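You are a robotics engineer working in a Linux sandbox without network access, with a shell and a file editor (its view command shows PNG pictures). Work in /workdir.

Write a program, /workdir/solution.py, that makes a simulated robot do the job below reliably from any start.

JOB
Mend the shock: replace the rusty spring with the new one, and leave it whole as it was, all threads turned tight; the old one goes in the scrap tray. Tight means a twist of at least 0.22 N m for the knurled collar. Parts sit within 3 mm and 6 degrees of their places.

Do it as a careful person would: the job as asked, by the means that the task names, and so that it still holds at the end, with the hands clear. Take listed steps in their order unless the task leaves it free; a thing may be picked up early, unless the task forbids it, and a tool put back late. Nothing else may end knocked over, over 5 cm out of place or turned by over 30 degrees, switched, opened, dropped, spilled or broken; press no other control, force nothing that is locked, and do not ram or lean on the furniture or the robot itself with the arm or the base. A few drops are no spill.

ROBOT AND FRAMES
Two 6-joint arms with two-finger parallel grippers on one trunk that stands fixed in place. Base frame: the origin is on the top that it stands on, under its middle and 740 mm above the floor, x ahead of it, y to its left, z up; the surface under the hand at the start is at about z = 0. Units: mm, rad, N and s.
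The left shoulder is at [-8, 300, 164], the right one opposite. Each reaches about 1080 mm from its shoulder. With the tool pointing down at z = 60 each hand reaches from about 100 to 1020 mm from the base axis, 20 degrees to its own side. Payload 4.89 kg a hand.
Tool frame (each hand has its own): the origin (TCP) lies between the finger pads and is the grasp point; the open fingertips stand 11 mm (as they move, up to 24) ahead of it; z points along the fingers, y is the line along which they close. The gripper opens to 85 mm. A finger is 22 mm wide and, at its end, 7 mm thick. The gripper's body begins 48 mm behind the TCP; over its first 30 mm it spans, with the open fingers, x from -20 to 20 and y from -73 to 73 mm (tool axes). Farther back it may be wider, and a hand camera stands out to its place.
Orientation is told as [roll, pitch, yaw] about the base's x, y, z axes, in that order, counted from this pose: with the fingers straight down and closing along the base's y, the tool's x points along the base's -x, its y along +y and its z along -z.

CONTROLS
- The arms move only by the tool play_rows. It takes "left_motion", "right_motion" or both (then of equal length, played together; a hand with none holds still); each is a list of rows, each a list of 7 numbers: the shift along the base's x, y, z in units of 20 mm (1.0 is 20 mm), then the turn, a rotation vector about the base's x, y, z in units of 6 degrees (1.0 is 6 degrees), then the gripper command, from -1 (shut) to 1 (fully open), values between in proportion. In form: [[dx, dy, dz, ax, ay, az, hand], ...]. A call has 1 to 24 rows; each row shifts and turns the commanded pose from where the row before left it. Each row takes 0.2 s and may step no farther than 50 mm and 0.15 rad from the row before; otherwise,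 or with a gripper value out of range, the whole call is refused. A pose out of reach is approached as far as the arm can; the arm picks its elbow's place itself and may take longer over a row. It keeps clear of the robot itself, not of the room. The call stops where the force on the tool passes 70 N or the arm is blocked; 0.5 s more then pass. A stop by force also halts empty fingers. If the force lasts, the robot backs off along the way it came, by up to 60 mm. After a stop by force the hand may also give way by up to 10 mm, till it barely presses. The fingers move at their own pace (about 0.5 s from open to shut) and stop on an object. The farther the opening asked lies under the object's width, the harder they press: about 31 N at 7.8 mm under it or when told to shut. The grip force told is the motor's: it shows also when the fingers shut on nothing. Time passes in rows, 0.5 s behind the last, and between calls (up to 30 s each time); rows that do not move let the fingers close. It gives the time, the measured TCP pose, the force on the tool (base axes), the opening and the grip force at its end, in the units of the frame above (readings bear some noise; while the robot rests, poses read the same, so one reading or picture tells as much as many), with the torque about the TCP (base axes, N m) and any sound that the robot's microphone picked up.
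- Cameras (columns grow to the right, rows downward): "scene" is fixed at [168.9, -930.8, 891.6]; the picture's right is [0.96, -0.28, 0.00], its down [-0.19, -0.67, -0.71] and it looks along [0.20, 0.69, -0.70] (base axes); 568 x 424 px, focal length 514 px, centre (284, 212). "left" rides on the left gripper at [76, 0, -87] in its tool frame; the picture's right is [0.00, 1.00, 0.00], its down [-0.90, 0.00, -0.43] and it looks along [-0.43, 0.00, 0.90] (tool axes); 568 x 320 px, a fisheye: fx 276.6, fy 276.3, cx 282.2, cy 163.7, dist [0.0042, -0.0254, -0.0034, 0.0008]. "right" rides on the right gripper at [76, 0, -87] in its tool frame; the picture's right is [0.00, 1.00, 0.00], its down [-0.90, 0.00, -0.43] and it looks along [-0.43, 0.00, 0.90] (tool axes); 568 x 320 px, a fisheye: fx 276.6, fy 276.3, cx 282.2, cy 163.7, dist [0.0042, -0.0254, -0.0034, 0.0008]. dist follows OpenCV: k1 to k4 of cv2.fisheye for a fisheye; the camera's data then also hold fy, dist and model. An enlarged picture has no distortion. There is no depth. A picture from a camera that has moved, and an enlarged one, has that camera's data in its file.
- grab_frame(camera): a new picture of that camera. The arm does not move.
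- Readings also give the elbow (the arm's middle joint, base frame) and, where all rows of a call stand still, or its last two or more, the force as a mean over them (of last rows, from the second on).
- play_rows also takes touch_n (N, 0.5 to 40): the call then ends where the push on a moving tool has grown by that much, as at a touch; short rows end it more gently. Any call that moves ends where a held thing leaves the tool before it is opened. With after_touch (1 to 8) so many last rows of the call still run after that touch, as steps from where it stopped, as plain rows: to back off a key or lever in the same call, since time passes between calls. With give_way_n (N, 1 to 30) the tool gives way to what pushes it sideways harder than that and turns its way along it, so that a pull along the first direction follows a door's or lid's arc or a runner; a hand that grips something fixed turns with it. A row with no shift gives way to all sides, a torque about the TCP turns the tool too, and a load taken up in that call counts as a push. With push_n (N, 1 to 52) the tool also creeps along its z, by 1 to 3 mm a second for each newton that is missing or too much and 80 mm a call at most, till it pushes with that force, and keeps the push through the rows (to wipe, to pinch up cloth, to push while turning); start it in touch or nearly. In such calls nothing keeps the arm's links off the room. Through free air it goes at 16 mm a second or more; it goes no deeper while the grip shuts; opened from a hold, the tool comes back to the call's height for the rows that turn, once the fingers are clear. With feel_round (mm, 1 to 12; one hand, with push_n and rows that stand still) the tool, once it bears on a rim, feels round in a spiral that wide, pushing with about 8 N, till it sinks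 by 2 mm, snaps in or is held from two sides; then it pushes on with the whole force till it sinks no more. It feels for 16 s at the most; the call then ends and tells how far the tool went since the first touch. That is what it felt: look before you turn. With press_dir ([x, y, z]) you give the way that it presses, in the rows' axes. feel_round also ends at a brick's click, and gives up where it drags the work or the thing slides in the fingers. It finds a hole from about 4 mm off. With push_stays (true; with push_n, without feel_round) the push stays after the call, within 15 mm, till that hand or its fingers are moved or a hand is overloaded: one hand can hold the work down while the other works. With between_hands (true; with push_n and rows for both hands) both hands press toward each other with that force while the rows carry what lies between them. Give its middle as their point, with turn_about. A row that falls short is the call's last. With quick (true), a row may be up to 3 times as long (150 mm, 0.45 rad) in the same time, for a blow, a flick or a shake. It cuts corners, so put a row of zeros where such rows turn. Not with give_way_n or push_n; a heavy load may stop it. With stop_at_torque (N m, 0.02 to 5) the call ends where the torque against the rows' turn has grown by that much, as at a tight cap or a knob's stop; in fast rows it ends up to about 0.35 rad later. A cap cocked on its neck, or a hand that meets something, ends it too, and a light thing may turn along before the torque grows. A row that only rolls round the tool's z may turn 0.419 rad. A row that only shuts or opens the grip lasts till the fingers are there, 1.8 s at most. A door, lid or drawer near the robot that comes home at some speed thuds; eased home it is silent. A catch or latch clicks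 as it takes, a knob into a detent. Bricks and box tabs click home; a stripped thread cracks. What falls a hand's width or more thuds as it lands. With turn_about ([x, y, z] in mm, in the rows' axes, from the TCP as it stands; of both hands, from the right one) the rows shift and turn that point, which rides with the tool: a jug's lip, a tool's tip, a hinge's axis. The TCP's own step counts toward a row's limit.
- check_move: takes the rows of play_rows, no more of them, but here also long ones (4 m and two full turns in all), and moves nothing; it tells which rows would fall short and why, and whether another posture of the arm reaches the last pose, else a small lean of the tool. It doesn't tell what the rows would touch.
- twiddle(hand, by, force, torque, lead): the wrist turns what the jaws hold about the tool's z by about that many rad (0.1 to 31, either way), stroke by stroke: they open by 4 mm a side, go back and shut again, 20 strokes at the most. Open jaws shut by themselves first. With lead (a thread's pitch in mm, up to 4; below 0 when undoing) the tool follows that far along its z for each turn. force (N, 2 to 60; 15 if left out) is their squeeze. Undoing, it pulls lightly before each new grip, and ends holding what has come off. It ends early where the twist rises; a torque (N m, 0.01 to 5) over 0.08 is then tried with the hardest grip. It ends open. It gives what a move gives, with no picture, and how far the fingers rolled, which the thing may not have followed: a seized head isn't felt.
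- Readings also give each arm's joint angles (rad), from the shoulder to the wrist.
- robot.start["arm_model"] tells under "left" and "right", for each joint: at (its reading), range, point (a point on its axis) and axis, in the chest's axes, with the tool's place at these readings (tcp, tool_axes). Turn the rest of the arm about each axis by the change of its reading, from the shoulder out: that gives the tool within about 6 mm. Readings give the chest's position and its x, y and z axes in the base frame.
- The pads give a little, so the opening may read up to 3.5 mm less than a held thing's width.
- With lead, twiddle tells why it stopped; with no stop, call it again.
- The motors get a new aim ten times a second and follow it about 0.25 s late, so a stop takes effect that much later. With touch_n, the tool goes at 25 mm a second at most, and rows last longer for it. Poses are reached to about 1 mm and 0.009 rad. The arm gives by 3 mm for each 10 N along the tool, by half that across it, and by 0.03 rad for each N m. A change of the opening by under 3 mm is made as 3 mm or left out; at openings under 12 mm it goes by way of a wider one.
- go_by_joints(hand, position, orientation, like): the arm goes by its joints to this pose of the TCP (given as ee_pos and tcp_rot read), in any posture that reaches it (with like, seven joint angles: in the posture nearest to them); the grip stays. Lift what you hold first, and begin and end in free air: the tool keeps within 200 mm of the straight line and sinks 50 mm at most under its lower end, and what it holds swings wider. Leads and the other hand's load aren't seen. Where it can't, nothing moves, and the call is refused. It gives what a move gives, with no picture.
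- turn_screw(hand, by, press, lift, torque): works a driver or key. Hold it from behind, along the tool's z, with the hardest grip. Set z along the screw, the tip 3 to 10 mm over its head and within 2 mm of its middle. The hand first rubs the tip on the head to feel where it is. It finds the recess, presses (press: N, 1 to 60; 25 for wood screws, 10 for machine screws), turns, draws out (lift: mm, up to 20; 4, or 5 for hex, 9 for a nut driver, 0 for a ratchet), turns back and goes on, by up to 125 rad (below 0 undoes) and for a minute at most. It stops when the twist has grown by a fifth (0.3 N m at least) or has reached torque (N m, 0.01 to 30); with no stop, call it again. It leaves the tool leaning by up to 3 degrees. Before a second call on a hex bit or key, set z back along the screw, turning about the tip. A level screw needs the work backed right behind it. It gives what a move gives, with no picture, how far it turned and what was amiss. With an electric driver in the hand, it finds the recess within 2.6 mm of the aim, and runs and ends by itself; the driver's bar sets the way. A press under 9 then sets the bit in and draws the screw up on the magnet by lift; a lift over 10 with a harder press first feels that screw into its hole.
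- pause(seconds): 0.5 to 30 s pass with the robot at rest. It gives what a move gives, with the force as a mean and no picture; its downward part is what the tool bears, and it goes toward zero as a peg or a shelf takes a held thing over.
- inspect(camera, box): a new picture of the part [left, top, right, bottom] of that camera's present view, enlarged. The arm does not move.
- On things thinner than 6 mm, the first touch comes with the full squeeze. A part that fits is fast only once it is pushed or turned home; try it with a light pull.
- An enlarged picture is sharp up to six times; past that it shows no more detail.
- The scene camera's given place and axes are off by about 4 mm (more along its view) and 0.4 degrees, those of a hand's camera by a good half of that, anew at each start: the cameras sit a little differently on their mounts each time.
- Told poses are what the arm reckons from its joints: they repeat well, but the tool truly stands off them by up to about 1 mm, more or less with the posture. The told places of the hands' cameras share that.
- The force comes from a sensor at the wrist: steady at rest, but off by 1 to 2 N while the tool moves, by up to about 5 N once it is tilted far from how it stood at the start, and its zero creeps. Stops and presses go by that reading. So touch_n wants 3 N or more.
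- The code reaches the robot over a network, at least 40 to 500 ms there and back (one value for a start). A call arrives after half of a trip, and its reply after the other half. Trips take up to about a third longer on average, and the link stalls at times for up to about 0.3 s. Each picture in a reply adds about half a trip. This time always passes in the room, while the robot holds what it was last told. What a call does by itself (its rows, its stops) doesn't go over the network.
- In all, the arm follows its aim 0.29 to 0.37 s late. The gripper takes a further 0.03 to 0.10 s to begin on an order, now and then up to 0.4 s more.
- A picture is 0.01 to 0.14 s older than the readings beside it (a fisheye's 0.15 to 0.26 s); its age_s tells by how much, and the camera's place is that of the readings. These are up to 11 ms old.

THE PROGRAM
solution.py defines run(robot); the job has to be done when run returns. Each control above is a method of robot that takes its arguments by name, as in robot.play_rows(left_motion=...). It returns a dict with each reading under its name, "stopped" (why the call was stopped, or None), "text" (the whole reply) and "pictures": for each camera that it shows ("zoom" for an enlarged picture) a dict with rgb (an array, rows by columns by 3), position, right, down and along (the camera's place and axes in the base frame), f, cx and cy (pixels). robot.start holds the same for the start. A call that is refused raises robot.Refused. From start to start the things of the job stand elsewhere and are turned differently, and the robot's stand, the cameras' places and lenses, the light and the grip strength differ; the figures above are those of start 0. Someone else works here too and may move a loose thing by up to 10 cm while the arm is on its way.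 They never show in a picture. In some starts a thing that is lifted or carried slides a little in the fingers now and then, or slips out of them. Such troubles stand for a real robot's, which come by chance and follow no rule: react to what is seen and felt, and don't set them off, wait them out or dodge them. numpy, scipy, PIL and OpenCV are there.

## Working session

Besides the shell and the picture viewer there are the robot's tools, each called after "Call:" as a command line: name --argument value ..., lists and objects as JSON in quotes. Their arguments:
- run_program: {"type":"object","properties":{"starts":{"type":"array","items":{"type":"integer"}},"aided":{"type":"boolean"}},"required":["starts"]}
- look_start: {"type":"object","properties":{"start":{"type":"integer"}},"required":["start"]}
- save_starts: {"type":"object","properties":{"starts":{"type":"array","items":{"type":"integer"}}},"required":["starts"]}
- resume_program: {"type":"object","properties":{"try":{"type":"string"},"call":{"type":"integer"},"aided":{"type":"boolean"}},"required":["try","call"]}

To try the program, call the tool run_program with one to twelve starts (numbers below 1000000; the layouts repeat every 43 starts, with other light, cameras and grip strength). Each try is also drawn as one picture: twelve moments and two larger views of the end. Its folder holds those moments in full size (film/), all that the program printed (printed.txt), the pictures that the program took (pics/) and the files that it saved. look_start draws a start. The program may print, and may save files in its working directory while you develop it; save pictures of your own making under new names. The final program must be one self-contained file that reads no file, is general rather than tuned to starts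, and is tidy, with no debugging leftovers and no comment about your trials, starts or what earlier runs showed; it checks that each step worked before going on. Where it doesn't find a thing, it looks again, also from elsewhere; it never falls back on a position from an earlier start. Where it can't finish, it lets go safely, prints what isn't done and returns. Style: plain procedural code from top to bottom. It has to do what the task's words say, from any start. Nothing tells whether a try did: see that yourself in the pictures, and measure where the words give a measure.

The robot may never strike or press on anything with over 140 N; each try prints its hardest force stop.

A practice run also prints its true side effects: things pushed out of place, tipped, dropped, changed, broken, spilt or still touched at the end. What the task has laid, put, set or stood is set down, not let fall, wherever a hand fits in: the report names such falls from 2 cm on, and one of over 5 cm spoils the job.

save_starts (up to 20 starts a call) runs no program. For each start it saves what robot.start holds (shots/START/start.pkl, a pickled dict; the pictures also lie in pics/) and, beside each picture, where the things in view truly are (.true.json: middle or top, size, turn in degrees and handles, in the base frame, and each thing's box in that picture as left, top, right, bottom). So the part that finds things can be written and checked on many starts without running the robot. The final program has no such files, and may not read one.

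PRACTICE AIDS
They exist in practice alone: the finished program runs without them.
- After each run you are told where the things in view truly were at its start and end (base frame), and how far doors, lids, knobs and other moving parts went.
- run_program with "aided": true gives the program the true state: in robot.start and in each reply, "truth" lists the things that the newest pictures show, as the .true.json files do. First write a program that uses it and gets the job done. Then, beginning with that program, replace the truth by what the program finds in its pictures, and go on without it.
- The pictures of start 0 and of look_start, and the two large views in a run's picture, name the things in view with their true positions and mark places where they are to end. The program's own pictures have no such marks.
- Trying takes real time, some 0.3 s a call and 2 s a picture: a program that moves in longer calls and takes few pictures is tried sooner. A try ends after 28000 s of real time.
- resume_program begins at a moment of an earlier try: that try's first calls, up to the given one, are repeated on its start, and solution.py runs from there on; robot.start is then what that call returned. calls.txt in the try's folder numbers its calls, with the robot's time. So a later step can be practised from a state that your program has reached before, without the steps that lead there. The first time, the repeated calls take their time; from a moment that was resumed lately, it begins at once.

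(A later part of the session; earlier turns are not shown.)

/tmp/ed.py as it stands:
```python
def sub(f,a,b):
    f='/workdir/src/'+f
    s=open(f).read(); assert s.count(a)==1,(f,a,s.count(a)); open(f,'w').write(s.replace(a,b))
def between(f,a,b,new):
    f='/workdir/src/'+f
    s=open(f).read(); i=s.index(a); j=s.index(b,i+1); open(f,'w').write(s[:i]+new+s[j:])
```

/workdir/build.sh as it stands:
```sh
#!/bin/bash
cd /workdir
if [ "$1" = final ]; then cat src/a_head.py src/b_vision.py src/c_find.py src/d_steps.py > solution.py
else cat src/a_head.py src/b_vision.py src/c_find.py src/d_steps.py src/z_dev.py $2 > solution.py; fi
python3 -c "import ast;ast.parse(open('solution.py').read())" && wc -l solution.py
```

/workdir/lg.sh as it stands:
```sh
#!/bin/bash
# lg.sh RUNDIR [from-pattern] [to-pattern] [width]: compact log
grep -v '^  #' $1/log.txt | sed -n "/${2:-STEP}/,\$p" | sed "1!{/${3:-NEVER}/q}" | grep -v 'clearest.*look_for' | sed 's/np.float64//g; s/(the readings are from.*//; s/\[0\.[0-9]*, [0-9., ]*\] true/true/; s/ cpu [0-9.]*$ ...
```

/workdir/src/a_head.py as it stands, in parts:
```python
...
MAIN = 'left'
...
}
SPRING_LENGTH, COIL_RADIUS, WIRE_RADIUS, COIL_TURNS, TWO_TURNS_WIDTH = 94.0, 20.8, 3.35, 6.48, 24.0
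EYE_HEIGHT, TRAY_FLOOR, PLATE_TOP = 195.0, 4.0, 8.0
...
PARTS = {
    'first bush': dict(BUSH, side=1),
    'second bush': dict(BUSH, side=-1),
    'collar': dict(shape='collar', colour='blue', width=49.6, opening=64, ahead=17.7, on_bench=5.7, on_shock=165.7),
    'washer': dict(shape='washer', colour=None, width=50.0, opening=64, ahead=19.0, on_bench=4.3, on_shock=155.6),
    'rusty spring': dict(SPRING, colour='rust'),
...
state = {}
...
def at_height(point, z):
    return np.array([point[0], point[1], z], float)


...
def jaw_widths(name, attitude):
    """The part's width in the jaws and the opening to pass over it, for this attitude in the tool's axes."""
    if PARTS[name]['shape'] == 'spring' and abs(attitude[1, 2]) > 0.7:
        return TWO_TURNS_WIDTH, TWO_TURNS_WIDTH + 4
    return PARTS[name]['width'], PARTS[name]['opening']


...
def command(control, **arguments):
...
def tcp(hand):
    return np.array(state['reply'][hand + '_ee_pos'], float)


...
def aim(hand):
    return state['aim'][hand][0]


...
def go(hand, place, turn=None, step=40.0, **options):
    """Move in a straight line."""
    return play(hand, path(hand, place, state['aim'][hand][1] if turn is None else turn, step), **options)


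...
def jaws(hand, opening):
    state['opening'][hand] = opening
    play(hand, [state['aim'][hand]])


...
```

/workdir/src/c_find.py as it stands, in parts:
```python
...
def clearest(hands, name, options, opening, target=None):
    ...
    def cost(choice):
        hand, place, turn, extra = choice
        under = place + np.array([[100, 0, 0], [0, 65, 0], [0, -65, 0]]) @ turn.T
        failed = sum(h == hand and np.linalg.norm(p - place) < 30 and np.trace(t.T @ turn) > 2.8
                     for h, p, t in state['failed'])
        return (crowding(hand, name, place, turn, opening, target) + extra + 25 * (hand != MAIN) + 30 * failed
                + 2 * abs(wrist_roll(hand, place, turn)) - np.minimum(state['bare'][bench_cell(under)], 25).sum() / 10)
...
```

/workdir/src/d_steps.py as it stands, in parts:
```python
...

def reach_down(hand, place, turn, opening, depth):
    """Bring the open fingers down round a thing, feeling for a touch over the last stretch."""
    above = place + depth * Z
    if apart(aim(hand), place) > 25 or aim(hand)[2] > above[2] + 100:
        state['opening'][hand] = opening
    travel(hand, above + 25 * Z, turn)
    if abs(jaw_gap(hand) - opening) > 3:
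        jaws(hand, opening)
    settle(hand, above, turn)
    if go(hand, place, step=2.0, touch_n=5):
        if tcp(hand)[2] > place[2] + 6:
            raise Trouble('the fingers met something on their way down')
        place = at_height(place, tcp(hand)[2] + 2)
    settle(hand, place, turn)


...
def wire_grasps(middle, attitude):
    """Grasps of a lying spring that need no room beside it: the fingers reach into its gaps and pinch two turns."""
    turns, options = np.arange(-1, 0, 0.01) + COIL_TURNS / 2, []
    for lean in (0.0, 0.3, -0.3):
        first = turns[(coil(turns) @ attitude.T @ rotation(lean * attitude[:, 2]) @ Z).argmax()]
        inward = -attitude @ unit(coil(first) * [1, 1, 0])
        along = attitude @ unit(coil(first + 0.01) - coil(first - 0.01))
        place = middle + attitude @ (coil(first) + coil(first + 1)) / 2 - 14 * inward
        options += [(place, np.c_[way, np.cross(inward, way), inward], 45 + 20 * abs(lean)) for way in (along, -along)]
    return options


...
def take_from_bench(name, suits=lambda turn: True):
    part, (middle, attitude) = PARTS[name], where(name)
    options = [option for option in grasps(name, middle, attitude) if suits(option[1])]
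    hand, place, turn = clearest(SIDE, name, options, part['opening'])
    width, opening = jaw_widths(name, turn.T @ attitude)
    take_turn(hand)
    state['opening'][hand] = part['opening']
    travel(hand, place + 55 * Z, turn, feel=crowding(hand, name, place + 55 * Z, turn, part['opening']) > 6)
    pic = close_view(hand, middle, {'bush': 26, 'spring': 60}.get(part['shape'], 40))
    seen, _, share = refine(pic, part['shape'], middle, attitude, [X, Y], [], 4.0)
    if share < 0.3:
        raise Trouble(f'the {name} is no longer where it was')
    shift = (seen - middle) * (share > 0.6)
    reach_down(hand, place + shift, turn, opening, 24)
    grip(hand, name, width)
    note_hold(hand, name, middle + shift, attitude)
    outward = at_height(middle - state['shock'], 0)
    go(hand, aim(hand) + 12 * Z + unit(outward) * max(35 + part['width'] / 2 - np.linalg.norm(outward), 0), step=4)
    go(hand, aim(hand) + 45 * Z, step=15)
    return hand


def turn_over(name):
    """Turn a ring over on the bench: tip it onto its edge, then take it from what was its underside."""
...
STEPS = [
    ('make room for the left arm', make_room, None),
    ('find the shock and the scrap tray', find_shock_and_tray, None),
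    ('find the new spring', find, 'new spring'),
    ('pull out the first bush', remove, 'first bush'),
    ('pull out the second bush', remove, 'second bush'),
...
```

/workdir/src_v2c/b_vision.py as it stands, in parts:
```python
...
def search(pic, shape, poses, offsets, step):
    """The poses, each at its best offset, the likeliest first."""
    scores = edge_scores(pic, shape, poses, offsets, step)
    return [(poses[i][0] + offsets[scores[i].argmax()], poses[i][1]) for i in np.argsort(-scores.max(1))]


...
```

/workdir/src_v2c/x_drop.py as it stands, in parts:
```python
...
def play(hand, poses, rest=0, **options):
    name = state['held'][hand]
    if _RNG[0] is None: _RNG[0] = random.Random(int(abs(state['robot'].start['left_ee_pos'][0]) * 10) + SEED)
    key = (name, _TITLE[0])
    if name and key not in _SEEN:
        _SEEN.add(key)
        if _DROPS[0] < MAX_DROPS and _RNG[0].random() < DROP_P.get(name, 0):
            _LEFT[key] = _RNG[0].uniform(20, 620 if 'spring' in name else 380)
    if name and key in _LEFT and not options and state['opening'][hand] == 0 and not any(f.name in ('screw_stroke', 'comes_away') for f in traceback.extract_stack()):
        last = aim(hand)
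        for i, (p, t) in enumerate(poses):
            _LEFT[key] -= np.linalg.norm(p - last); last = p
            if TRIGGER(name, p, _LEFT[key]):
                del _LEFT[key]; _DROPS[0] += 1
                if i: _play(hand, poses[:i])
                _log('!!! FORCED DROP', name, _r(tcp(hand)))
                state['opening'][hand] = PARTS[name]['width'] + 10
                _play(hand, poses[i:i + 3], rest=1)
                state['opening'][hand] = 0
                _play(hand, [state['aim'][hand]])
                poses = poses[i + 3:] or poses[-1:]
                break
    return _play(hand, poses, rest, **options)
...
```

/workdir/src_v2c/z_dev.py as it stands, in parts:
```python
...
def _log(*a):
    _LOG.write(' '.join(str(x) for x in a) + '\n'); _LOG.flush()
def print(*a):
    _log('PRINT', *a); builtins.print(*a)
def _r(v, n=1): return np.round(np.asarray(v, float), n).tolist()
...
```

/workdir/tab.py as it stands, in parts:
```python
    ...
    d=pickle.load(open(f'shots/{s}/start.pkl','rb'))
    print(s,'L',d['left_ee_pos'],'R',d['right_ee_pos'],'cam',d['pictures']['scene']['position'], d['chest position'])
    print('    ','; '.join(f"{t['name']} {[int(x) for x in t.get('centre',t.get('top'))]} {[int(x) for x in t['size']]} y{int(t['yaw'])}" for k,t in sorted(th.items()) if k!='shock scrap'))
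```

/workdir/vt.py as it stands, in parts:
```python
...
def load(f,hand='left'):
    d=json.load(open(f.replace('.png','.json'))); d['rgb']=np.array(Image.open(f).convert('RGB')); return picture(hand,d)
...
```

```bash
cd /workdir && sed -n '8,60p' runs/035_start20/log.txt | sed 's/ (left hand)//; s/\[-*0\.0[0-9]*, [-0-9., ]*\] F/F/' | cut -c1-130
```

```text
  #5 1101.0 l [389.2, 242.9, 255.2] F [0.5, 0.5, 0.5] Tz 0.0 w 28.3 0.1 
  #6 1102.1 l [389.1, 250.8, 254.8] F [0.7, -0.1, 1.2] Tz 0.03 w 28.3 0.0 
  #7 1104.3 l [389.6, 251.2, 90.0] F [0.4, 0.0, 1.2] Tz 0.03 w 28.3 0.0 
  #8 1105.3 l [389.5, 251.4, 90.2] F [0.7, -0.4, 1.1] Tz 0.04 w 28.3 0.0 
  #9 1106.3 l [389.7, 251.1, 80.5] F [0.6, 0.0, 1.8] Tz 0.02 w 28.3 0.1 
  #10 1110.0 l [390.3, 251.0, 70.6] F [0.5, 0.0, 1.6] Tz 0.03 w 28.3 0.0 stopped in row 14: TOUCH
  #11 1111.0 l [389.5, 251.7, 70.6] F [0.8, -0.1, 1.5] Tz 0.03 w 28.3 0.2 
  #12 1112.2 l [389.6, 251.8, 70.8] F [0.9, 0.8, 1.4] Tz 0.03 w 24.7 34.1 
  #13 1113.5 l [389.6, 251.1, 78.0] F [-0.2, 0.0, -2.0] Tz 0.0 w 24.7 33.6 
  #14 1115.1 l [389.9, 251.4, 74.6] F [0.0, 0.2, -1.1] Tz 0.03 w 24.7 34.0 
PROBE 28 0 0 0 gap 24.7 [ 0.   0.2 -1.1]
  #15 1116.1 l [389.8, 251.2, 71.1] F [0.4, 0.7, -0.7] Tz 0.04 w 24.7 33.8 
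  #16 1117.7 l [389.8, 251.2, 71.1] F [0.4, 0.4, 1.4] Tz 0.04 w 28.3 0.1 
  #17 1119.1 l [389.5, 251.3, 80.5] F [0.5, 0.2, 0.5] Tz 0.0 w 28.3 0.1 
  #18 1120.2 l [389.5, 251.3, 80.4] F [0.6, 0.2, 0.6] Tz 0.0 w 28.3 0.2 
  #19 1121.2 l [389.5, 251.3, 80.4] F [0.5, 0.2, 0.4] Tz 0.0 w 28.3 0.2 
  #20 1124.7 l [390.3, 251.0, 70.7] F [0.5, 0.3, 1.7] Tz 0.02 w 28.3 0.2 stopped in row 14: TOUCH
  #21 1125.7 l [390.1, 251.3, 70.6] F [0.6, -0.1, 3.8] Tz 0.02 w 28.1 0.1 
  #22 1127.0 l [390.2, 251.3, 70.5] F [0.3, 0.3, 4.6] Tz 0.03 w 24.7 33.9 
  #23 1128.3 l [389.3, 251.2, 75.7] F [0.2, -0.1, -2.2] Tz 0.01 w 24.7 34.1 
  #24 1129.9 l [389.3, 251.3, 73.0] F [1.0, 0.2, -1.5] Tz 0.03 w 24.7 33.8 
PROBE 28 0 1.5 0 gap 24.7 [ 1.   0.2 -1.5]
  #25 1130.9 l [389.6, 251.5, 70.4] F [0.4, 0.6, 2.5] Tz 0.03 w 24.7 33.7 
  #26 1132.5 l [389.8, 251.7, 70.8] F [0.4, 0.6, 5.6] Tz 0.01 w 28.3 0.5 
  #27 1134.0 l [390.0, 251.1, 81.0] F [0.8, 0.2, 0.3] Tz 0.02 w 28.3 0.0 
  #28 1135.0 l [389.9, 251.1, 80.8] F [0.5, -0.1, 0.4] Tz 0.01 w 28.3 0.1 
  #29 1136.0 l [389.9, 251.1, 80.8] F [0.4, -0.1, 0.3] Tz 0.01 w 28.3 0.1 
  #30 1139.4 l [389.9, 251.0, 71.0] F [0.8, 0.2, 2.0] Tz 0.01 w 28.3 0.1 stopped in row 13: TOUCH
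  #31 1140.5 l [389.9, 251.0, 71.0] F [0.9, 0.3, 2.0] Tz 0.03 w 28.3 0.0 
  #32 1141.9 l [389.4, 251.5, 71.1] F [0.9, 0.6, 1.7] Tz 0.02 w 24.7 20.4 
  #33 1143.1 l [389.7, 250.9, 78.6] F [0.6, 0.1, -1.5] Tz 0.02 w 24.7 19.7 
  #34 1144.7 l [389.9, 250.9, 74.9] F [0.5, 0.3, -1.2] Tz 0.03 w 24.7 20.0 
PROBE 28 0 0 21 gap 24.7 [ 0.5  0.3 -1.2]
  #35 1145.8 l [389.9, 250.8, 71.1] F [0.7, 0.5, -1.5] Tz 0.03 w 24.7 20.6 
  #36 1147.4 l [390.0, 250.7, 71.2] F [0.7, 0.3, 1.2] Tz 0.03 w 28.1 0.1 
  #37 1148.8 l [389.7, 250.7, 80.8] F [0.5, 0.1, 1.0] Tz 0.02 w 28.3 0.0 
  #38 1150.0 l [389.6, 250.7, 80.6] F [0.6, 0.0, 1.0] Tz 0.01 w 12.5 0.1 
  #39 1151.1 l [388.5, 259.8, 80.7] F [0.9, -0.9, 0.8] Tz -0.01 w 12.5 0.0 
  #40 1154.0 l [389.1, 260.1, 71.3] F [0.8, 0.6, 1.4] Tz 0.04 w 12.5 0.0 stopped in row 11: TOUCH
  #41 1155.0 l [389.1, 260.1, 71.3] F [1.0, 0.6, 1.3] Tz 0.05 w 12.5 0.1 
  #42 1156.3 l [389.1, 260.1, 71.4] F [1.2, 1.1, 1.2] Tz 0.04 w 6.7 33.7 
  #43 1157.5 l [388.3, 260.1, 79.5] F [0.5, 0.0, -1.4] Tz 0.01 w 6.7 34.2 
  #44 1159.2 l [388.4, 260.2, 75.8] F [0.8, 0.1, -1.3] Tz 0.03 w 6.7 33.8 
PROBE 12 9 0 0 gap 6.7 [ 0.8  0.1 -1.3]
  #45 1160.2 l [388.4, 260.2, 71.4] F [0.4, 1.0, 1.8] Tz 0.04 w 6.7 33.6 
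  #46 1161.8 l [388.4, 260.2, 71.4] F [0.8, 0.5, 1.7] Tz 0.02 w 10.1 0.1 
  #47 1163.2 l [388.4, 260.1, 80.5] F [0.9, -0.1, 0.8] Tz 0.01 w 10.1 0.0 
  #48 inspect left
PRINT The shock is mended and the rusty spring is in the scrap tray.
STEP take the hands clear call 48 t 1163.2
  #49 1165.9 l [388.0, 260.5, 345.9] F [1.0, -0.3, 0.4] Tz 0.01 w 13.2 0.1 
  #50 1167.6 l [329.2, 300.4, 450.4] F [0.2, 0.3, 1.6] Tz 0.01 w 13.2 0.1 
```

```bash
cd /workdir && cat > /tmp/e.py <<'E'
exec(open('/tmp/ed.py').read())
sub('d_steps.py', "def reach_down(hand, place, turn, opening, depth):", "def reach_down(hand, place, turn, opening, depth, back_off=2.0):")
sub('d_steps.py', "at_height(place, tcp(hand)[2] + 2)", "at_height(place, tcp(hand)[2] + back_off)")
sub('d_steps.py', "reach_down(hand, place + shift, turn, opening, 24)", "reach_down(hand, place + shift, turn, opening, 24, 0.0 if width == TWO_TURNS_WIDTH else 2.0)")
sub('d_steps.py', "/ 2 - 14 * inward", "/ 2 - 16.5 * inward")
sub('a_head.py', "6.48, 24.0", "6.48, 24.5")
sub('a_head.py', "TWO_TURNS_WIDTH + 4", "TWO_TURNS_WIDTH + 3.5")
E
python3 /tmp/e.py; python3 mkresume.py runs/029_start20 598 'see that the rusty spring is still in the tray' 'see that the rusty spring is still in the tray' "state['fallen'].add('rusty spring')" && ./build.sh dev src/x_resume.py
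```

```text
1025408
1795 solution.py
```

Call:
resume_program --try "029_start20" --call 598 --aided true

```text
start 20: the program ran to its end; ended at 1246 s after 92 calls; force stops 0; side effects: shock rusty was dropped, not set down; picture: runs/036_start20/film.png
truly, at the start (base frame, mm): new spring middle [429.0, -183.0, 48.0], turned 162.0 degrees; nylon washer middle [350.0, -50.0, 155.0], turned -90.0 degrees; knurled collar middle [350.0, -50.0, 166.0], turned -90.0 degrees; eye bush middle [350.0, -39.0, 195.0], turned 90.0 degrees; eye bush middle [350.0, -61.0, 195.0], turned 90.0 degrees; rusty spring middle [350.0, -50.0, 104.0], turned -90.0 degrees; shock scrap top [430.0, 230.0, 4.0], turned -90.0 degrees; leaflet middle [648.0, -205.0, 133.0], turned -74.0 degrees; scrap tray middle [430.0, 230.0, 18.0], turned -90.0 degrees
truly, at the end (base frame, mm): new spring middle [350.0, -51.0, 104.0], turned 93.0 degrees; nylon washer middle [350.0, -50.0, 155.0], turned -53.0 degrees; knurled collar middle [350.0, -50.0, 166.0], turned -157.0 degrees; eye bush middle [350.0, -39.0, 195.0], turned 0.0 degrees; eye bush middle [350.0, -61.0, 195.0], turned 0.0 degrees; rusty spring middle [429.0, 233.0, 52.0], turned 98.0 degrees; shock scrap top [426.0, 231.0, 4.0], turned -90.0 degrees
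The shock is mended and the rusty spring is in the scrap tray.
```

```bash
cd /workdir && ./lg.sh runs/036_start20 STEP NEVER 150 | grep -v -E '^ |^$|LOW MOVE|tray_in|precheck' | head -50
```

```text
STEP see that the rusty spring is still in the tray call 0 t 1094.6
* fit rusty spring [389.4,243.1,29.9] ax [0.005,1,-0.004] ph 0 0.82 true [([390,243,28],180,90)]
* clearest rusty spring left [389.9,251.2,67.2] yaw 7 pitch 0.01 crowd 2 from take_from_bench
* check_hold rusty spring inhand [2,-7.5,42.2] ax [-0.136,0.991,-0.002] ph -172 world [388.3,243.1,85.9] [0.85] true [([389,243,85],180,90)]
* clearest rusty spring left [238.7,47.9,66.6] yaw -45 pitch 0.00 crowd 0 from set_down
* check_hold rusty spring inhand [1.6,-8.3,41.6] ax [-0.136,0.991,-0.002] ph -172 world [231.2,43.5,63.4] [0.86] true [([232,43,63],127,90)]
* clearest rusty spring left [239,48.7,66] yaw -45 pitch 0.00 crowd 0 from set_down
* fit rusty spring [232.9,43.6,26.1] ax [-0.798,-0.602,-0.001] ph 127 0.91 true [([233,44,24],127,90)]
* clearest rusty spring left [255.8,60.8,34.4] yaw 37 pitch 0.80 crowd 0 from take_from_bench
* check_hold rusty spring inhand [13,0,28.4] ax [0.697,-0.002,0.717] ph 69 world [231.8,43.4,81.4] [0.92] true [([232,44,81],127,90)]
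* clearest rusty spring left [198.8,-79,76.9] yaw -59 pitch -0.77 crowd 0 from set_down
* check_hold rusty spring inhand [13.4,-0,28] ax [0.692,-0.002,0.721] ph 69 world [203.2,-87.9,86.3] [0.89] true [([203,-88,86],54,0)]
* clearest rusty spring left [199.1,-79.6,77] yaw -59 pitch -0.76 crowd 0 from set_down
* fit rusty spring [203.9,-89.4,48.8] ax [0,0,1] ph -126 0.71 true [([204,-89,48],54,0)]
* clearest rusty spring left [203.9,-89.4,106.8] yaw -59 pitch 0.00 crowd 0 from take_from_bench
* check_hold rusty spring inhand [0.3,0,59.1] ax [0.003,-0.002,-1] ph -113 world [427.2,230.4,285.9] true [([428,231,285],105,2)]
* clearest rusty spring left [428.5,229.9,110.6] yaw -15 pitch 0.00 crowd 0 from set_down
* check_hold rusty spring inhand [1.1,0,59.1] ax [-0.009,-0.002,-1] ph -113 world [427.5,230,89.5] true [([428,231,89],98,2)]
* clearest rusty spring left [428.5,229.9,110.6] yaw -15 pitch -0.01 crowd 0 from set_down
* fit rusty spring [428.8,233.7,52.8] ax [0,0,1] ph -81 0.73 true [([429,233,52],98,0)]
PRINT The shock is mended and the rusty spring is in the scrap tray.
STEP take the hands clear call 91 t 1244.2
```

```bash
cd /workdir && for s in 19 22; do grep -m1 -B8 'no room' runs/029_start$s/log.txt | grep '^  #' | cut -c1-60; done; python3 mkresume.py runs/027_start20 313 'fit the new spring' && ./build.sh dev src/x_resume.py
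```

```text
  #412 783.0 l [354.5, 178.6, 254.3] [0.0, 0.0, -1.573] F [-
  #413 785.0 l [354.3, 178.8, 124.8] [0.0, 0.0, -1.573] F [-
  #414 inspect left
  #415 787.3 l [353.8, 179.2, 254.1] [0.002, 0.0, -1.573] F 
  #416 790.0 l [432.9, 133.0, 344.3] [0.003, 0.001, -0.372] 
  #417 grab_frame left
  #487 inspect left
  #488 1069.8 l [706.3, 382.1, 345.1] [-0.004, -0.492, 0.525
  #489 1072.3 l [657.8, 464.3, 345.5] [-0.005, -0.501, -0.51
  #490 1074.3 l [658.1, 464.1, 212.2] [-0.005, -0.499, -0.51
  #491 inspect left
1025796
1795 solution.py
```

Call:
resume_program --try "027_start20" --call 313 --aided true

```text
start 20: the program ran to its end; ended at 909 s after 177 calls; force stops 0; side effects: none; picture: runs/037_start20/film.png
truly, at the start (base frame, mm): new spring middle [429.0, -183.0, 48.0], turned 162.0 degrees; nylon washer middle [350.0, -50.0, 155.0], turned -90.0 degrees; knurled collar middle [350.0, -50.0, 166.0], turned -90.0 degrees; eye bush middle [350.0, -39.0, 195.0], turned 90.0 degrees; eye bush middle [350.0, -61.0, 195.0], turned 90.0 degrees; rusty spring middle [350.0, -50.0, 104.0], turned -90.0 degrees; shock scrap top [430.0, 230.0, 4.0], turned -90.0 degrees; leaflet middle [648.0, -205.0, 133.0], turned -74.0 degrees; scrap tray middle [430.0, 230.0, 18.0], turned -90.0 degrees
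truly, at the end (base frame, mm): new spring middle [350.0, -50.0, 104.0], turned -90.0 degrees; nylon washer middle [284.0, 120.0, 5.0], turned -120.0 degrees; knurled collar middle [449.0, 63.0, 6.0], turned 77.0 degrees; eye bush middle [50.0, -23.0, 9.0], turned -23.0 degrees; eye bush middle [233.0, 41.0, 10.0], turned 45.0 degrees; rusty spring middle [423.0, 228.0, 52.0], turned 158.0 degrees; shock scrap top [421.0, 228.0, 4.0], turned -92.0 degrees
Trying to fit the new spring: the new spring slipped out of the fingers.
Trying to fit the new spring: the new spring slipped out of the fingers.
The shock is mended and the rusty spring is in the scrap tray.
```

```bash
cd /workdir && ./lg.sh runs/037_start20 STEP NEVER 150 | grep -v -E '^ |^$|LOW MOVE|tray_in|precheck' | head -50
```

```text
STEP fit the new spring call 0 t 561.8
* fit new spring [543.3,-262.5,25.5] ax [-0.327,0.945,-0.003] ph 19 0.91 true [([544,-262,24],19,90)]
* fit new spring [543.3,-262.6,25.8] ax [0.327,-0.945,0.003] ph -160 0.91 true [([544,-262,24],19,90)]
* clearest new spring right [535,-274.4,61.2] yaw 26 pitch -0.32 crowd 12 from take_from_bench
* check_hold new spring inhand [0.7,9.3,46.1] ax [0.138,-0.99,0.004] ph 7 world [546.1,-260.6,78.4] [0.89] true [([543,-263,81],19,90)]
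* clearest new spring right [283.1,-192.8,70.5] yaw 15 pitch 0.00 crowd 0 from set_down
PRINT Trying to fit the new spring: the new spring slipped out of the fingers.
* colour_guesses new spring [[180,16,0],[148,-36,0],[616,-204,0]]
* fit new spring [169.7,-2.5,25.4] ax [0.522,0.853,-0.004] ph -31 0.86 true [([170,-2,24],-32,90)]
* fit new spring [169.5,-2.6,25.5] ax [-0.522,-0.853,0.007] ph 148 0.93 true [([170,-2,24],-32,90)]
* fit new spring [169.5,-2.5,25.4] ax [0.521,0.853,-0.006] ph -31 0.90 true [([170,-2,24],-32,90)]
* clearest new spring left [184.4,21.9,33.7] yaw 58 pitch 0.80 crowd 0 from take_from_bench
* check_hold new spring inhand [13.9,0,27.1] ax [-0.7,-0.001,-0.714] ph -95 world [168.9,-2.2,81] [0.94] true [([169,-2,81],-31,90)]
* clearest new spring left [275.5,-176.2,76.6] yaw -59 pitch -0.78 crowd 0 from set_down
* check_hold new spring inhand [15.1,-0,26.6] ax [-0.7,-0.001,-0.714] ph -95 world [279.4,-184.3,84.7] [0.92] true [([279,-185,85],-140,180)]
* clearest new spring left [276.1,-177.2,77.1] yaw -59 pitch -0.78 crowd 0 from set_down
* fit new spring [280,-186.6,48.2] ax [0,0,1] ph -140 0.87 true [([280,-186,48],-140,180)]
* clearest new spring left [280,-186.6,106.2] yaw -59 pitch 0.00 crowd 0 from take_from_bench
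PRINT Trying to fit the new spring: the new spring slipped out of the fingers.
* colour_guesses new spring [[160,-228,0],[220,-228,0],[188,-172,0],[604,-228,0]]
* fit new spring [188.4,-228.3,25.3] ax [0.998,0.059,0.005] ph -86 0.84 true [([189,-228,24],93,90)]
* fit new spring [188.7,-228.1,25.9] ax [0.998,0.056,0.005] ph -87 0.93 true [([189,-228,24],93,90)]
* fit new spring [188.8,-228.1,25.8] ax [-0.998,-0.057,-0.005] ph 93 0.91 true [([189,-228,24],93,90)]
* clearest new spring right [217.4,-226.4,34.3] yaw 3 pitch 0.80 crowd 0 from take_from_bench
* check_hold new spring inhand [9.1,0,33.4] ax [0.691,-0.003,0.723] ph 121 world [187,-228.1,75.2] [0.94] true [([188,-228,81],93,90)]
* clearest new spring right [284.3,-200,77.9] yaw -255 pitch -0.76 crowd 0 from set_down
* check_hold new spring inhand [11,0,32.4] ax [0.691,-0.003,0.723] ph 121 world [280.9,-185.6,85.8] [0.91] true [([281,-190,88],151,0)]
* clearest new spring right [272.8,-171.5,78.5] yaw -59 pitch -0.76 crowd 0 from set_down
* fit new spring [278.5,-181.4,48.3] ax [0,0,1] ph 166 0.85 true [([279,-181,48],-14,0)]
* clearest new spring left [278.5,-181.4,106.3] yaw -90 pitch 0.00 crowd 0 from take_from_bench
* check_hold new spring inhand [-0.1,-0,58.3] ax [0,0,-1] ph -76 world [349.1,-50.7,263.6] [0.95] true [([349,-51,263],-89,0)]
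* look_on_shock new spring [349.3,-49.6,104.4] ax [0,0,1] ph 91 true [([350,-50,104],-90,0)]
PRINT The shock is mended and the rusty spring is in the scrap tray.
STEP take the hands clear call 175 t 902.8
```

```bash
cd /workdir && cat > /tmp/s.py <<'E'
import glob,re,os
tot={}
for f in sorted(glob.glob('runs/0[1-3]*/log.txt')):
    L=open(f).read().split('\n'); last=None; forced=False; prev=None; n=0
    for i,l in enumerate(L):
        m=re.match(r'  #(\d+) ([\d.]+) ([lr]) (\[.*?\]) (\[.*?\]) F (\[.*?\]) Tz \S+ w (\S+) (\S+)',l)
        if m:
            cur=(float(m[2]),eval(m[4]),float(m[7]),float(m[8]))
            if prev and prev[3]<5 and cur[3]>15: last=cur
            pp=prev; prev=cur
        if 'FORCED' in l: forced=True
        if 'PRINT' in l and 'slipped' in l:
            if not forced:
                print(f[5:-8],re.search(r'the ([a-z ]+) slipped',l)[1][-12:],'t %.0f dt %.1f'%(prev[0],prev[0]-last[0]),'w',last[2],'f',last[3],'from',[round(v) for v in pp[1]],'to',[round(v) for v in prev[1]])
            forced=False
E
python3 /tmp/s.py
```

```text
019_start0 first bush t 78 dt 7.0 w 18.7 f 31.2 from [271, -15, 255] to [271, -16, 128]
019_start4 rusty spring t 294 dt 3.9 w 48.8 f 30.3 from [350, -50, 173] to [349, -50, 296]
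019_start4 new spring t 354 dt 4.7 w 48.8 f 30.5 from [304, -290, 330] to [326, -171, 330]
020_start0 rusty spring t 333 dt 4.0 w 49.0 f 30.7 from [430, 130, 167] to [430, 129, 271]
021_start0 washer t 244 dt 2.7 w 50.0 f 31.0 from [350, -151, 186] to [350, -152, 236]
021_start26 rusty spring t 360 dt 4.9 w 48.8 f 38.9 from [430, 428, 167] to [430, 428, 324]
021_start26 rusty spring t 558 dt 3.0 w 48.8 f 38.5 from [432, 423, 122] to [432, 423, 167]
021_start8 rusty spring t 449 dt 4.3 w 48.8 f 34.8 from [429, 132, 167] to [429, 132, 316]
024_start9 new spring t 318 dt 4.2 w 48.5 f 40.7 from [436, -143, 163] to [436, -143, 297]
025_start12 collar t 212 dt 10.3 w 49.6 f 28.9 from [250, -49, 256] to [296, 15, 256]
025_start12 new spring t 352 dt 4.1 w 48.4 f 28.9 from [213, -146, 162] to [212, -146, 324]
025_start12 new spring t 456 dt 4.7 w 48.4 f 28.3 from [313, -188, 162] to [312, -188, 345]
025_start7 rusty spring t 2629 dt 0.0 w 0.0 f 24.3 from [365, -276, 106] to [365, -276, 106]
026_start9 collar t 481 dt 1.7 w 50.7 f 40.4 from [214, -20, 23] to [215, -19, 36]
027_start20 collar t 217 dt 7.7 w 49.7 f 33.1 from [350, -50, 211] to [350, -50, 256]
027_start20 new spring t 473 dt 4.9 w 48.0 f 34.3 from [429, -183, 164] to [428, -183, 345]
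029_start20 new spring t 499 dt 6.3 w 47.5 f 33.2 from [230, -183, 93] to [230, -183, 345]
029_start20 new spring t 656 dt 2.9 w 47.5 f 33.7 from [297, -190, 118] to [297, -190, 163]
031_start20 rusty spring t 1159 dt 6.2 w 47.5 f 34.2 from [411, 217, 97] to [411, 217, 316]
037_start20 new spring t 627 dt 10.6 w 24.7 f 33.3 from [283, -193, 345] to [282, -193, 148]
037_start20 new spring t 736 dt 4.4 w 48.0 f 33.7 from [280, -186, 163] to [281, -187, 279]
```

```bash
cd /workdir && python3 mkresume.py runs/029_start19 414 'push in the first bush' && ./build.sh dev src/x_resume.py
```

```text
1007228
1795 solution.py
```

Call:
resume_program --try "029_start19" --call 414 --aided true

```text
start 19: the program ran to its end; ended at 1094 s after 165 calls; force stops 0; side effects: shock rusty was dropped, not set down; picture: runs/038_start19/film.png
truly, at the start (base frame, mm): new spring middle [194.0, -213.0, 48.0], turned 79.0 degrees; nylon washer middle [350.0, -150.0, 155.0], turned -90.0 degrees; knurled collar middle [350.0, -150.0, 166.0], turned -90.0 degrees; eye bush middle [350.0, -139.0, 195.0], turned 90.0 degrees; eye bush middle [350.0, -161.0, 195.0], turned 90.0 degrees; rusty spring middle [350.0, -150.0, 104.0], turned -90.0 degrees; shock scrap top [430.0, 130.0, 4.0], turned -90.0 degrees; leaflet middle [585.0, -412.0, 133.0], turned -111.0 degrees; scrap tray middle [430.0, 130.0, 18.0], turned -90.0 degrees
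truly, at the end (base frame, mm): new spring middle [350.0, -151.0, 104.0], turned -89.0 degrees; nylon washer middle [350.0, -149.0, 155.0], turned -61.0 degrees; knurled collar middle [350.0, -150.0, 166.0], turned 176.0 degrees; eye bush middle [350.0, -137.0, 195.0], turned 0.0 degrees; eye bush middle [221.0, -67.0, 10.0], turned 30.0 degrees; rusty spring middle [426.0, 117.0, 28.0], turned -1.0 degrees; shock scrap top [438.0, 130.0, 4.0], turned -94.0 degrees
Trying to push in the first bush: the fingers met something on their way down.
Trying to push in the first bush: the fingers met something on their way down.
The shock is mended and the rusty spring is in the scrap tray.
```

```bash
cd /workdir && ./lg.sh runs/038_start19 STEP NEVER 150 | grep -v -E '^ |^$|LOW MOVE|tray_in' | head -40; python3 mkresume.py runs/029_start22 491 'push in the first bush' && ./build.sh dev src/x_resume.py
```

```text
STEP push in the b1 call 0 t 785.2
* fit b1 [355.2,180.1,11.5] ax [0,0,1] ph 0 0.82 true [([357,178,11],42,180),([221,-67,10],30,90)]
* fit b1 [354.3,178.1,13.2] ax [0,0,-1] ph 180 0.85 true [([357,178,11],42,180),([221,-67,10],30,90)]
* fit b1 [354.5,179.8,11.5] ax [0,0,1] ph 0 0.79 true [([357,178,11],42,180),([221,-67,10],30,90)]
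* fit b1 [354.2,178.2,13.2] ax [0,0,-1] ph 180 0.86 true [([357,178,11],42,180),([221,-67,10],30,90)]
* clearest b1 left [340.6,174.6,25.5] yaw -165 pitch 0.96 crowd 51 from take_from_bench
* precheck [0.4,0.7,0] [0.73]
PRINT Trying to push in the b1: the fingers met something on their way down.
* fit b1 [354.4,180,13.2] ax [0,0,-1] ph 180 0.80 true [([357,178,11],42,180),([221,-67,10],30,90)]
* fit b1 [354.5,178.2,13.2] ax [0,0,-1] ph 180 0.85 true [([357,178,11],42,180),([221,-67,10],30,90)]
* fit b1 [355,179.7,11.5] ax [0,0,1] ph 0 0.81 true [([357,178,11],42,180),([221,-67,10],30,90)]
* fit b1 [354.6,178.3,13.2] ax [0,0,-1] ph 180 0.87 true [([357,178,11],42,180),([221,-67,10],30,90)]
* clearest b1 right [341.1,174.7,25.5] yaw -165 pitch 0.96 crowd 41 from take_from_bench
* precheck [0.8,-0.2,0] [0.74]
PRINT Trying to push in the b1: the fingers met something on their way down.
* fit b1 [356.1,179.5,7.5] ax [0,0,1] ph 0 0.81 true [([357,178,11],42,180),([221,-67,10],30,90)]
* fit b1 [354.6,178.2,13.2] ax [0,0,-1] ph 180 0.87 true [([357,178,11],42,180),([221,-67,10],30,90)]
* fit b1 [355.9,181.2,13.2] ax [0,0,-1] ph 180 0.86 true [([357,178,11],42,180),([221,-67,10],30,90)]
* fit b1 [356,179,7.5] ax [0,0,1] ph 0 0.79 true [([357,178,11],42,180),([221,-67,10],30,90)]
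* fit b1 [354.4,178.2,13.2] ax [0,0,-1] ph 180 0.86 true [([357,178,11],42,180),([221,-67,10],30,90)]
* fit b1 [355.8,181.4,13.2] ax [0,0,-1] ph 180 0.87 true [([357,178,11],42,180),([221,-67,10],30,90)]
* clearest b1 right [343.6,188.4,25.5] yaw -210 pitch 0.96 crowd 25 from take_from_bench
* precheck [-0.1,-2.1,0] [0.75]
* check_hold b1 inhand [-4.7,-0,21.9] ax [-0.836,0.001,0.548] ph 133 world [357.1,178.5,65.4] [0.85] true [([357,179,68],44,179),([221,-67,10],30,90)]
* clearest b1 right [288,-21.8,25.1] yaw 59 pitch -0.58 crowd 0 from set_down
* fit b1 [296.7,-5.2,9.3] ax [-0.493,-0.87,0] ph -119 0.78 true [([295,-9,9],-30,90),([221,-67,10],30,90)]
* clearest b1 left [299.4,-0.4,26.3] yaw -119 pitch 0.00 crowd 0 from take_from_bench
* precheck [0.4,0.1,0] [0.83]
* check_hold b1 inhand [-6.4,-0,18.2] ax [-1,0.001,-0.029] ph 180 world [348.9,-122.3,238.2] [0.9] true [([349,-126,240],0,90),([221,-67,10],30,90)]
* look_on_shock b1 [349.8,-131.9,196.2] ax [0.001,-1,0] ph -89 [0.99] true [([350,-137,195],0,90),([221,-67,10],30,90)]
PRINT The shock is mended and the rusty spring is in the scrap tray.
STEP take the hands clear call 163 t 1088.5
1014816
1795 solution.py
```

Call:
resume_program --try "029_start22" --call 491 --aided true

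```text
start 22: the program ran to its end; ended at 1410 s after 161 calls; force stops 0; side effects: shock rusty was dropped, not set down; picture: runs/039_start22/film.png
truly, at the start (base frame, mm): new spring middle [238.0, -382.0, 48.0], turned 147.0 degrees; nylon washer middle [350.0, -150.0, 155.0], turned -90.0 degrees; knurled collar middle [350.0, -150.0, 166.0], turned -90.0 degrees; eye bush middle [350.0, -139.0, 195.0], turned 90.0 degrees; eye bush middle [350.0, -161.0, 195.0], turned 90.0 degrees; rusty spring middle [350.0, -150.0, 104.0], turned -90.0 degrees; shock scrap top [430.0, 130.0, 4.0], turned -90.0 degrees; scrap tray middle [430.0, 130.0, 18.0], turned -90.0 degrees
truly, at the end (base frame, mm): new spring middle [350.0, -149.0, 104.0], turned -91.0 degrees; nylon washer middle [349.0, -150.0, 155.0], turned -120.0 degrees; knurled collar middle [350.0, -150.0, 166.0], turned -155.0 degrees; eye bush middle [756.0, 411.0, 9.0], turned 166.0 degrees; eye bush middle [207.0, -116.0, 10.0], turned -150.0 degrees; rusty spring middle [395.0, 134.0, 28.0], turned -177.0 degrees; shock scrap top [429.0, 130.0, 4.0], turned -90.0 degrees
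Trying to push in the first bush: the fingers met something on their way down.
Trying to push in the first bush: the fingers met something on their way down.
Trying to push in the first bush: the fingers met something on their way down.
Trying to push in the first bush: the fingers met something on their way down.
Trying to push in the first bush: the fingers met something on their way down.
Trying to push in the first bush: the fingers met something on their way down.
Trying to push in the first bush: the fingers met something on their way down.
Trying to push in the first bush: the fingers met something on their way down.
Not done: push in the first bush.
```

```bash
cd /workdir && ./lg.sh runs/039_start22 STEP NEVER 150 | grep -v -E '^ |^$|LOW MOVE|tray_in' | head -40
```

```text
STEP push in the b1 call 0 t 1074.5
* fit b1 [756.7,408.1,9.3] ax [0.263,0.965,0] ph 74 0.93 true [([756,411,9],166,90),([207,-116,10],-150,90)]
* fit b1 [756.3,407.8,9.3] ax [0.264,0.965,0] ph 74 0.91 true [([756,411,9],166,90),([207,-116,10],-150,90)]
* clearest b1 left [753.1,395.9,28.5] yaw 74 pitch -0.55 crowd 225 from take_from_bench
* precheck [-0.3,0.3,0] [0.89]
PRINT Trying to push in the b1: the fingers met something on their way down.
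* fit b1 [755.9,407.6,9.3] ax [0.265,0.964,0] ph 74 0.93 true [([756,411,9],166,90),([207,-116,10],-150,90)]
* fit b1 [756.2,407.9,9.3] ax [0.263,0.965,0] ph 74 0.93 true [([756,411,9],166,90),([207,-116,10],-150,90)]
* clearest b1 left [752.9,396,28.5] yaw -105 pitch 0.55 crowd 225 from take_from_bench
* precheck [-0.2,0.5,0] [0.8]
PRINT Trying to push in the b1: the fingers met something on their way down.
* fit b1 [755.8,407.6,9.3] ax [0.265,0.964,0] ph 74 0.92 true [([756,411,9],166,90),([207,-116,10],-150,90)]
* fit b1 [756.1,407.7,9.3] ax [0.263,0.965,0] ph 74 0.92 true [([756,411,9],166,90),([207,-116,10],-150,90)]
* clearest b1 left [752.9,395.8,28.5] yaw 74 pitch -0.55 crowd 225 from take_from_bench
* precheck [-0,0.2,0] [0.9]
PRINT Trying to push in the b1: the fingers met something on their way down.
* fit b1 [756,407.8,9.3] ax [0.269,0.963,0] ph 74 0.91 true [([756,411,9],166,90),([207,-116,10],-150,90)]
* fit b1 [756.1,408,9.3] ax [0.266,0.964,0] ph 74 0.91 true [([756,411,9],166,90),([207,-116,10],-150,90)]
* clearest b1 left [752.8,396.1,28.5] yaw -105 pitch 0.55 crowd 204 from take_from_bench
* precheck [0,0.3,0] [0.9]
PRINT Trying to push in the b1: the fingers met something on their way down.
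* fit b1 [755.8,407.5,9.3] ax [0.271,0.963,0] ph 74 0.89 true [([756,411,9],166,90),([207,-116,10],-150,90)]
* fit b1 [756.3,407.8,9.3] ax [0.266,0.964,0] ph 74 0.88 true [([756,411,9],166,90),([207,-116,10],-150,90)]
* clearest b1 left [753,396,28.5] yaw 74 pitch -0.55 crowd 204 from take_from_bench
* precheck [-0.2,0.3,0] [0.88]
PRINT Trying to push in the b1: the fingers met something on their way down.
* fit b1 [755.8,408,9.3] ax [0.269,0.963,0] ph 74 0.87 true [([756,411,9],166,90),([207,-116,10],-150,90)]
* fit b1 [756.2,407.9,9.3] ax [0.267,0.964,0] ph 74 0.89 true [([756,411,9],166,90),([207,-116,10],-150,90)]
* clearest b1 left [752.9,396.1,28.5] yaw -105 pitch 0.55 crowd 204 from take_from_bench
* precheck [-0.2,0.2,0] [0.91]
PRINT Trying to push in the b1: the fingers met something on their way down.
* fit b1 [756.4,407.8,9.3] ax [0.273,0.962,0] ph 74 0.87 true [([756,411,9],166,90),([207,-116,10],-150,90)]
* fit b1 [756.6,407.9,9.3] ax [0.273,0.962,0] ph 74 0.85 true [([756,411,9],166,90),([207,-116,10],-150,90)]
* clearest b1 left [753.2,396.1,28.5] yaw 74 pitch -0.55 crowd 204 from take_from_bench
* precheck [-0.7,-0.1,0] [0.86]
PRINT Trying to push in the b1: the fingers met something on their way down.
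* fit b1 [756.1,407.7,9.3] ax [0.271,0.963,0] ph 74 0.87 true [([756,411,9],166,90),([207,-116,10],-150,90)]
* fit b1 [756.2,407.8,9.3] ax [0.271,0.963,0] ph 74 0.86 true [([756,411,9],166,90),([207,-116,10],-150,90)]
* clearest b1 left [752.8,396,28.5] yaw -105 pitch 0.55 crowd 204 from take_from_bench
* precheck [-0.3,0.4,0] [0.87]
```

```bash
cd /workdir && sed -i 's/+ 30 \* failed/+ 60 * failed/' src/c_find.py && cat > mkscen.py <<'E'
# mkscen.py start:scenario ... -> src/x_scen.py (dev only)
import sys,pickle
T={}
for a in sys.argv[1:]:
    s,sc=a.split(':'); st=pickle.load(open('shots/%s/start.pkl'%s,'rb'))
    T[tuple(round(v) for v in list(st['left_ee_pos'])+list(st['right_ee_pos']))]=sc
open('src/x_scen.py','w').write('''

_T = %r
_SC = ['']; _DONE = set()
_begin = begin
def begin(robot):
    _begin(robot); k = np.r_[tcp('left'), tcp('right')]
    _SC[0] = _T[min(_T, key=lambda t: np.abs(k - t).sum())]; _log('SCENARIO', _SC[0])
def _drop(hand, offset):
    name = state['held'][hand]
    if np.any(offset): go(hand, aim(hand) + offset, step=10)
    _log('!!! FORCED DROP', name, _r(tcp(hand)))
    state['opening'][hand] = PARTS[name]['width'] + 12
    command('play_rows', **{hand + '_motion': [[0, 0, 0, 0, 0, 0, state['opening'][hand] / 42.5 - 1]]})
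    go(hand, aim(hand) + 50 * Z)
    jaws(hand, 0)
_bring = bring
def bring(name, *a):
    _bring(name, *a)
    for sc in _SC[0].split('+'):
        p = sc.split(',')
        if p[0] == name.replace(' ', '_') and sc not in _DONE:
            _DONE.add(sc); _drop(MAIN, np.array([float(v) for v in p[1:]])); break
_set_down = set_down
def set_down(hand, spots, floor=0.0, tipped=False):
    if floor and 'tray' in _SC[0] and 'tray' not in _DONE:
        _DONE.add('tray'); _drop(hand, np.array([-12.0, 0, 0]))
    return _set_down(hand, spots, floor, tipped)
def _flip(name):
    if 'flip' in _SC[0]: turn_over(name)
STEPS.insert([s[0] for s in STEPS].index('screw the collar tight'), ('flip', _flip, 'collar'))
'''%T)
E
python3 mkscen.py 20:tray+washer,11,3,0 16:tray+new_spring,13,4,0 3:flip+first_bush,0,-12,-20 5:collar,9,-6,0 6:collar,0,0,0+washer,0,14,0 7:new_spring,0,9,10+second_bush,0,5,-30 && ./build.sh dev src/x_scen.py
```

```text
1809 solution.py
```

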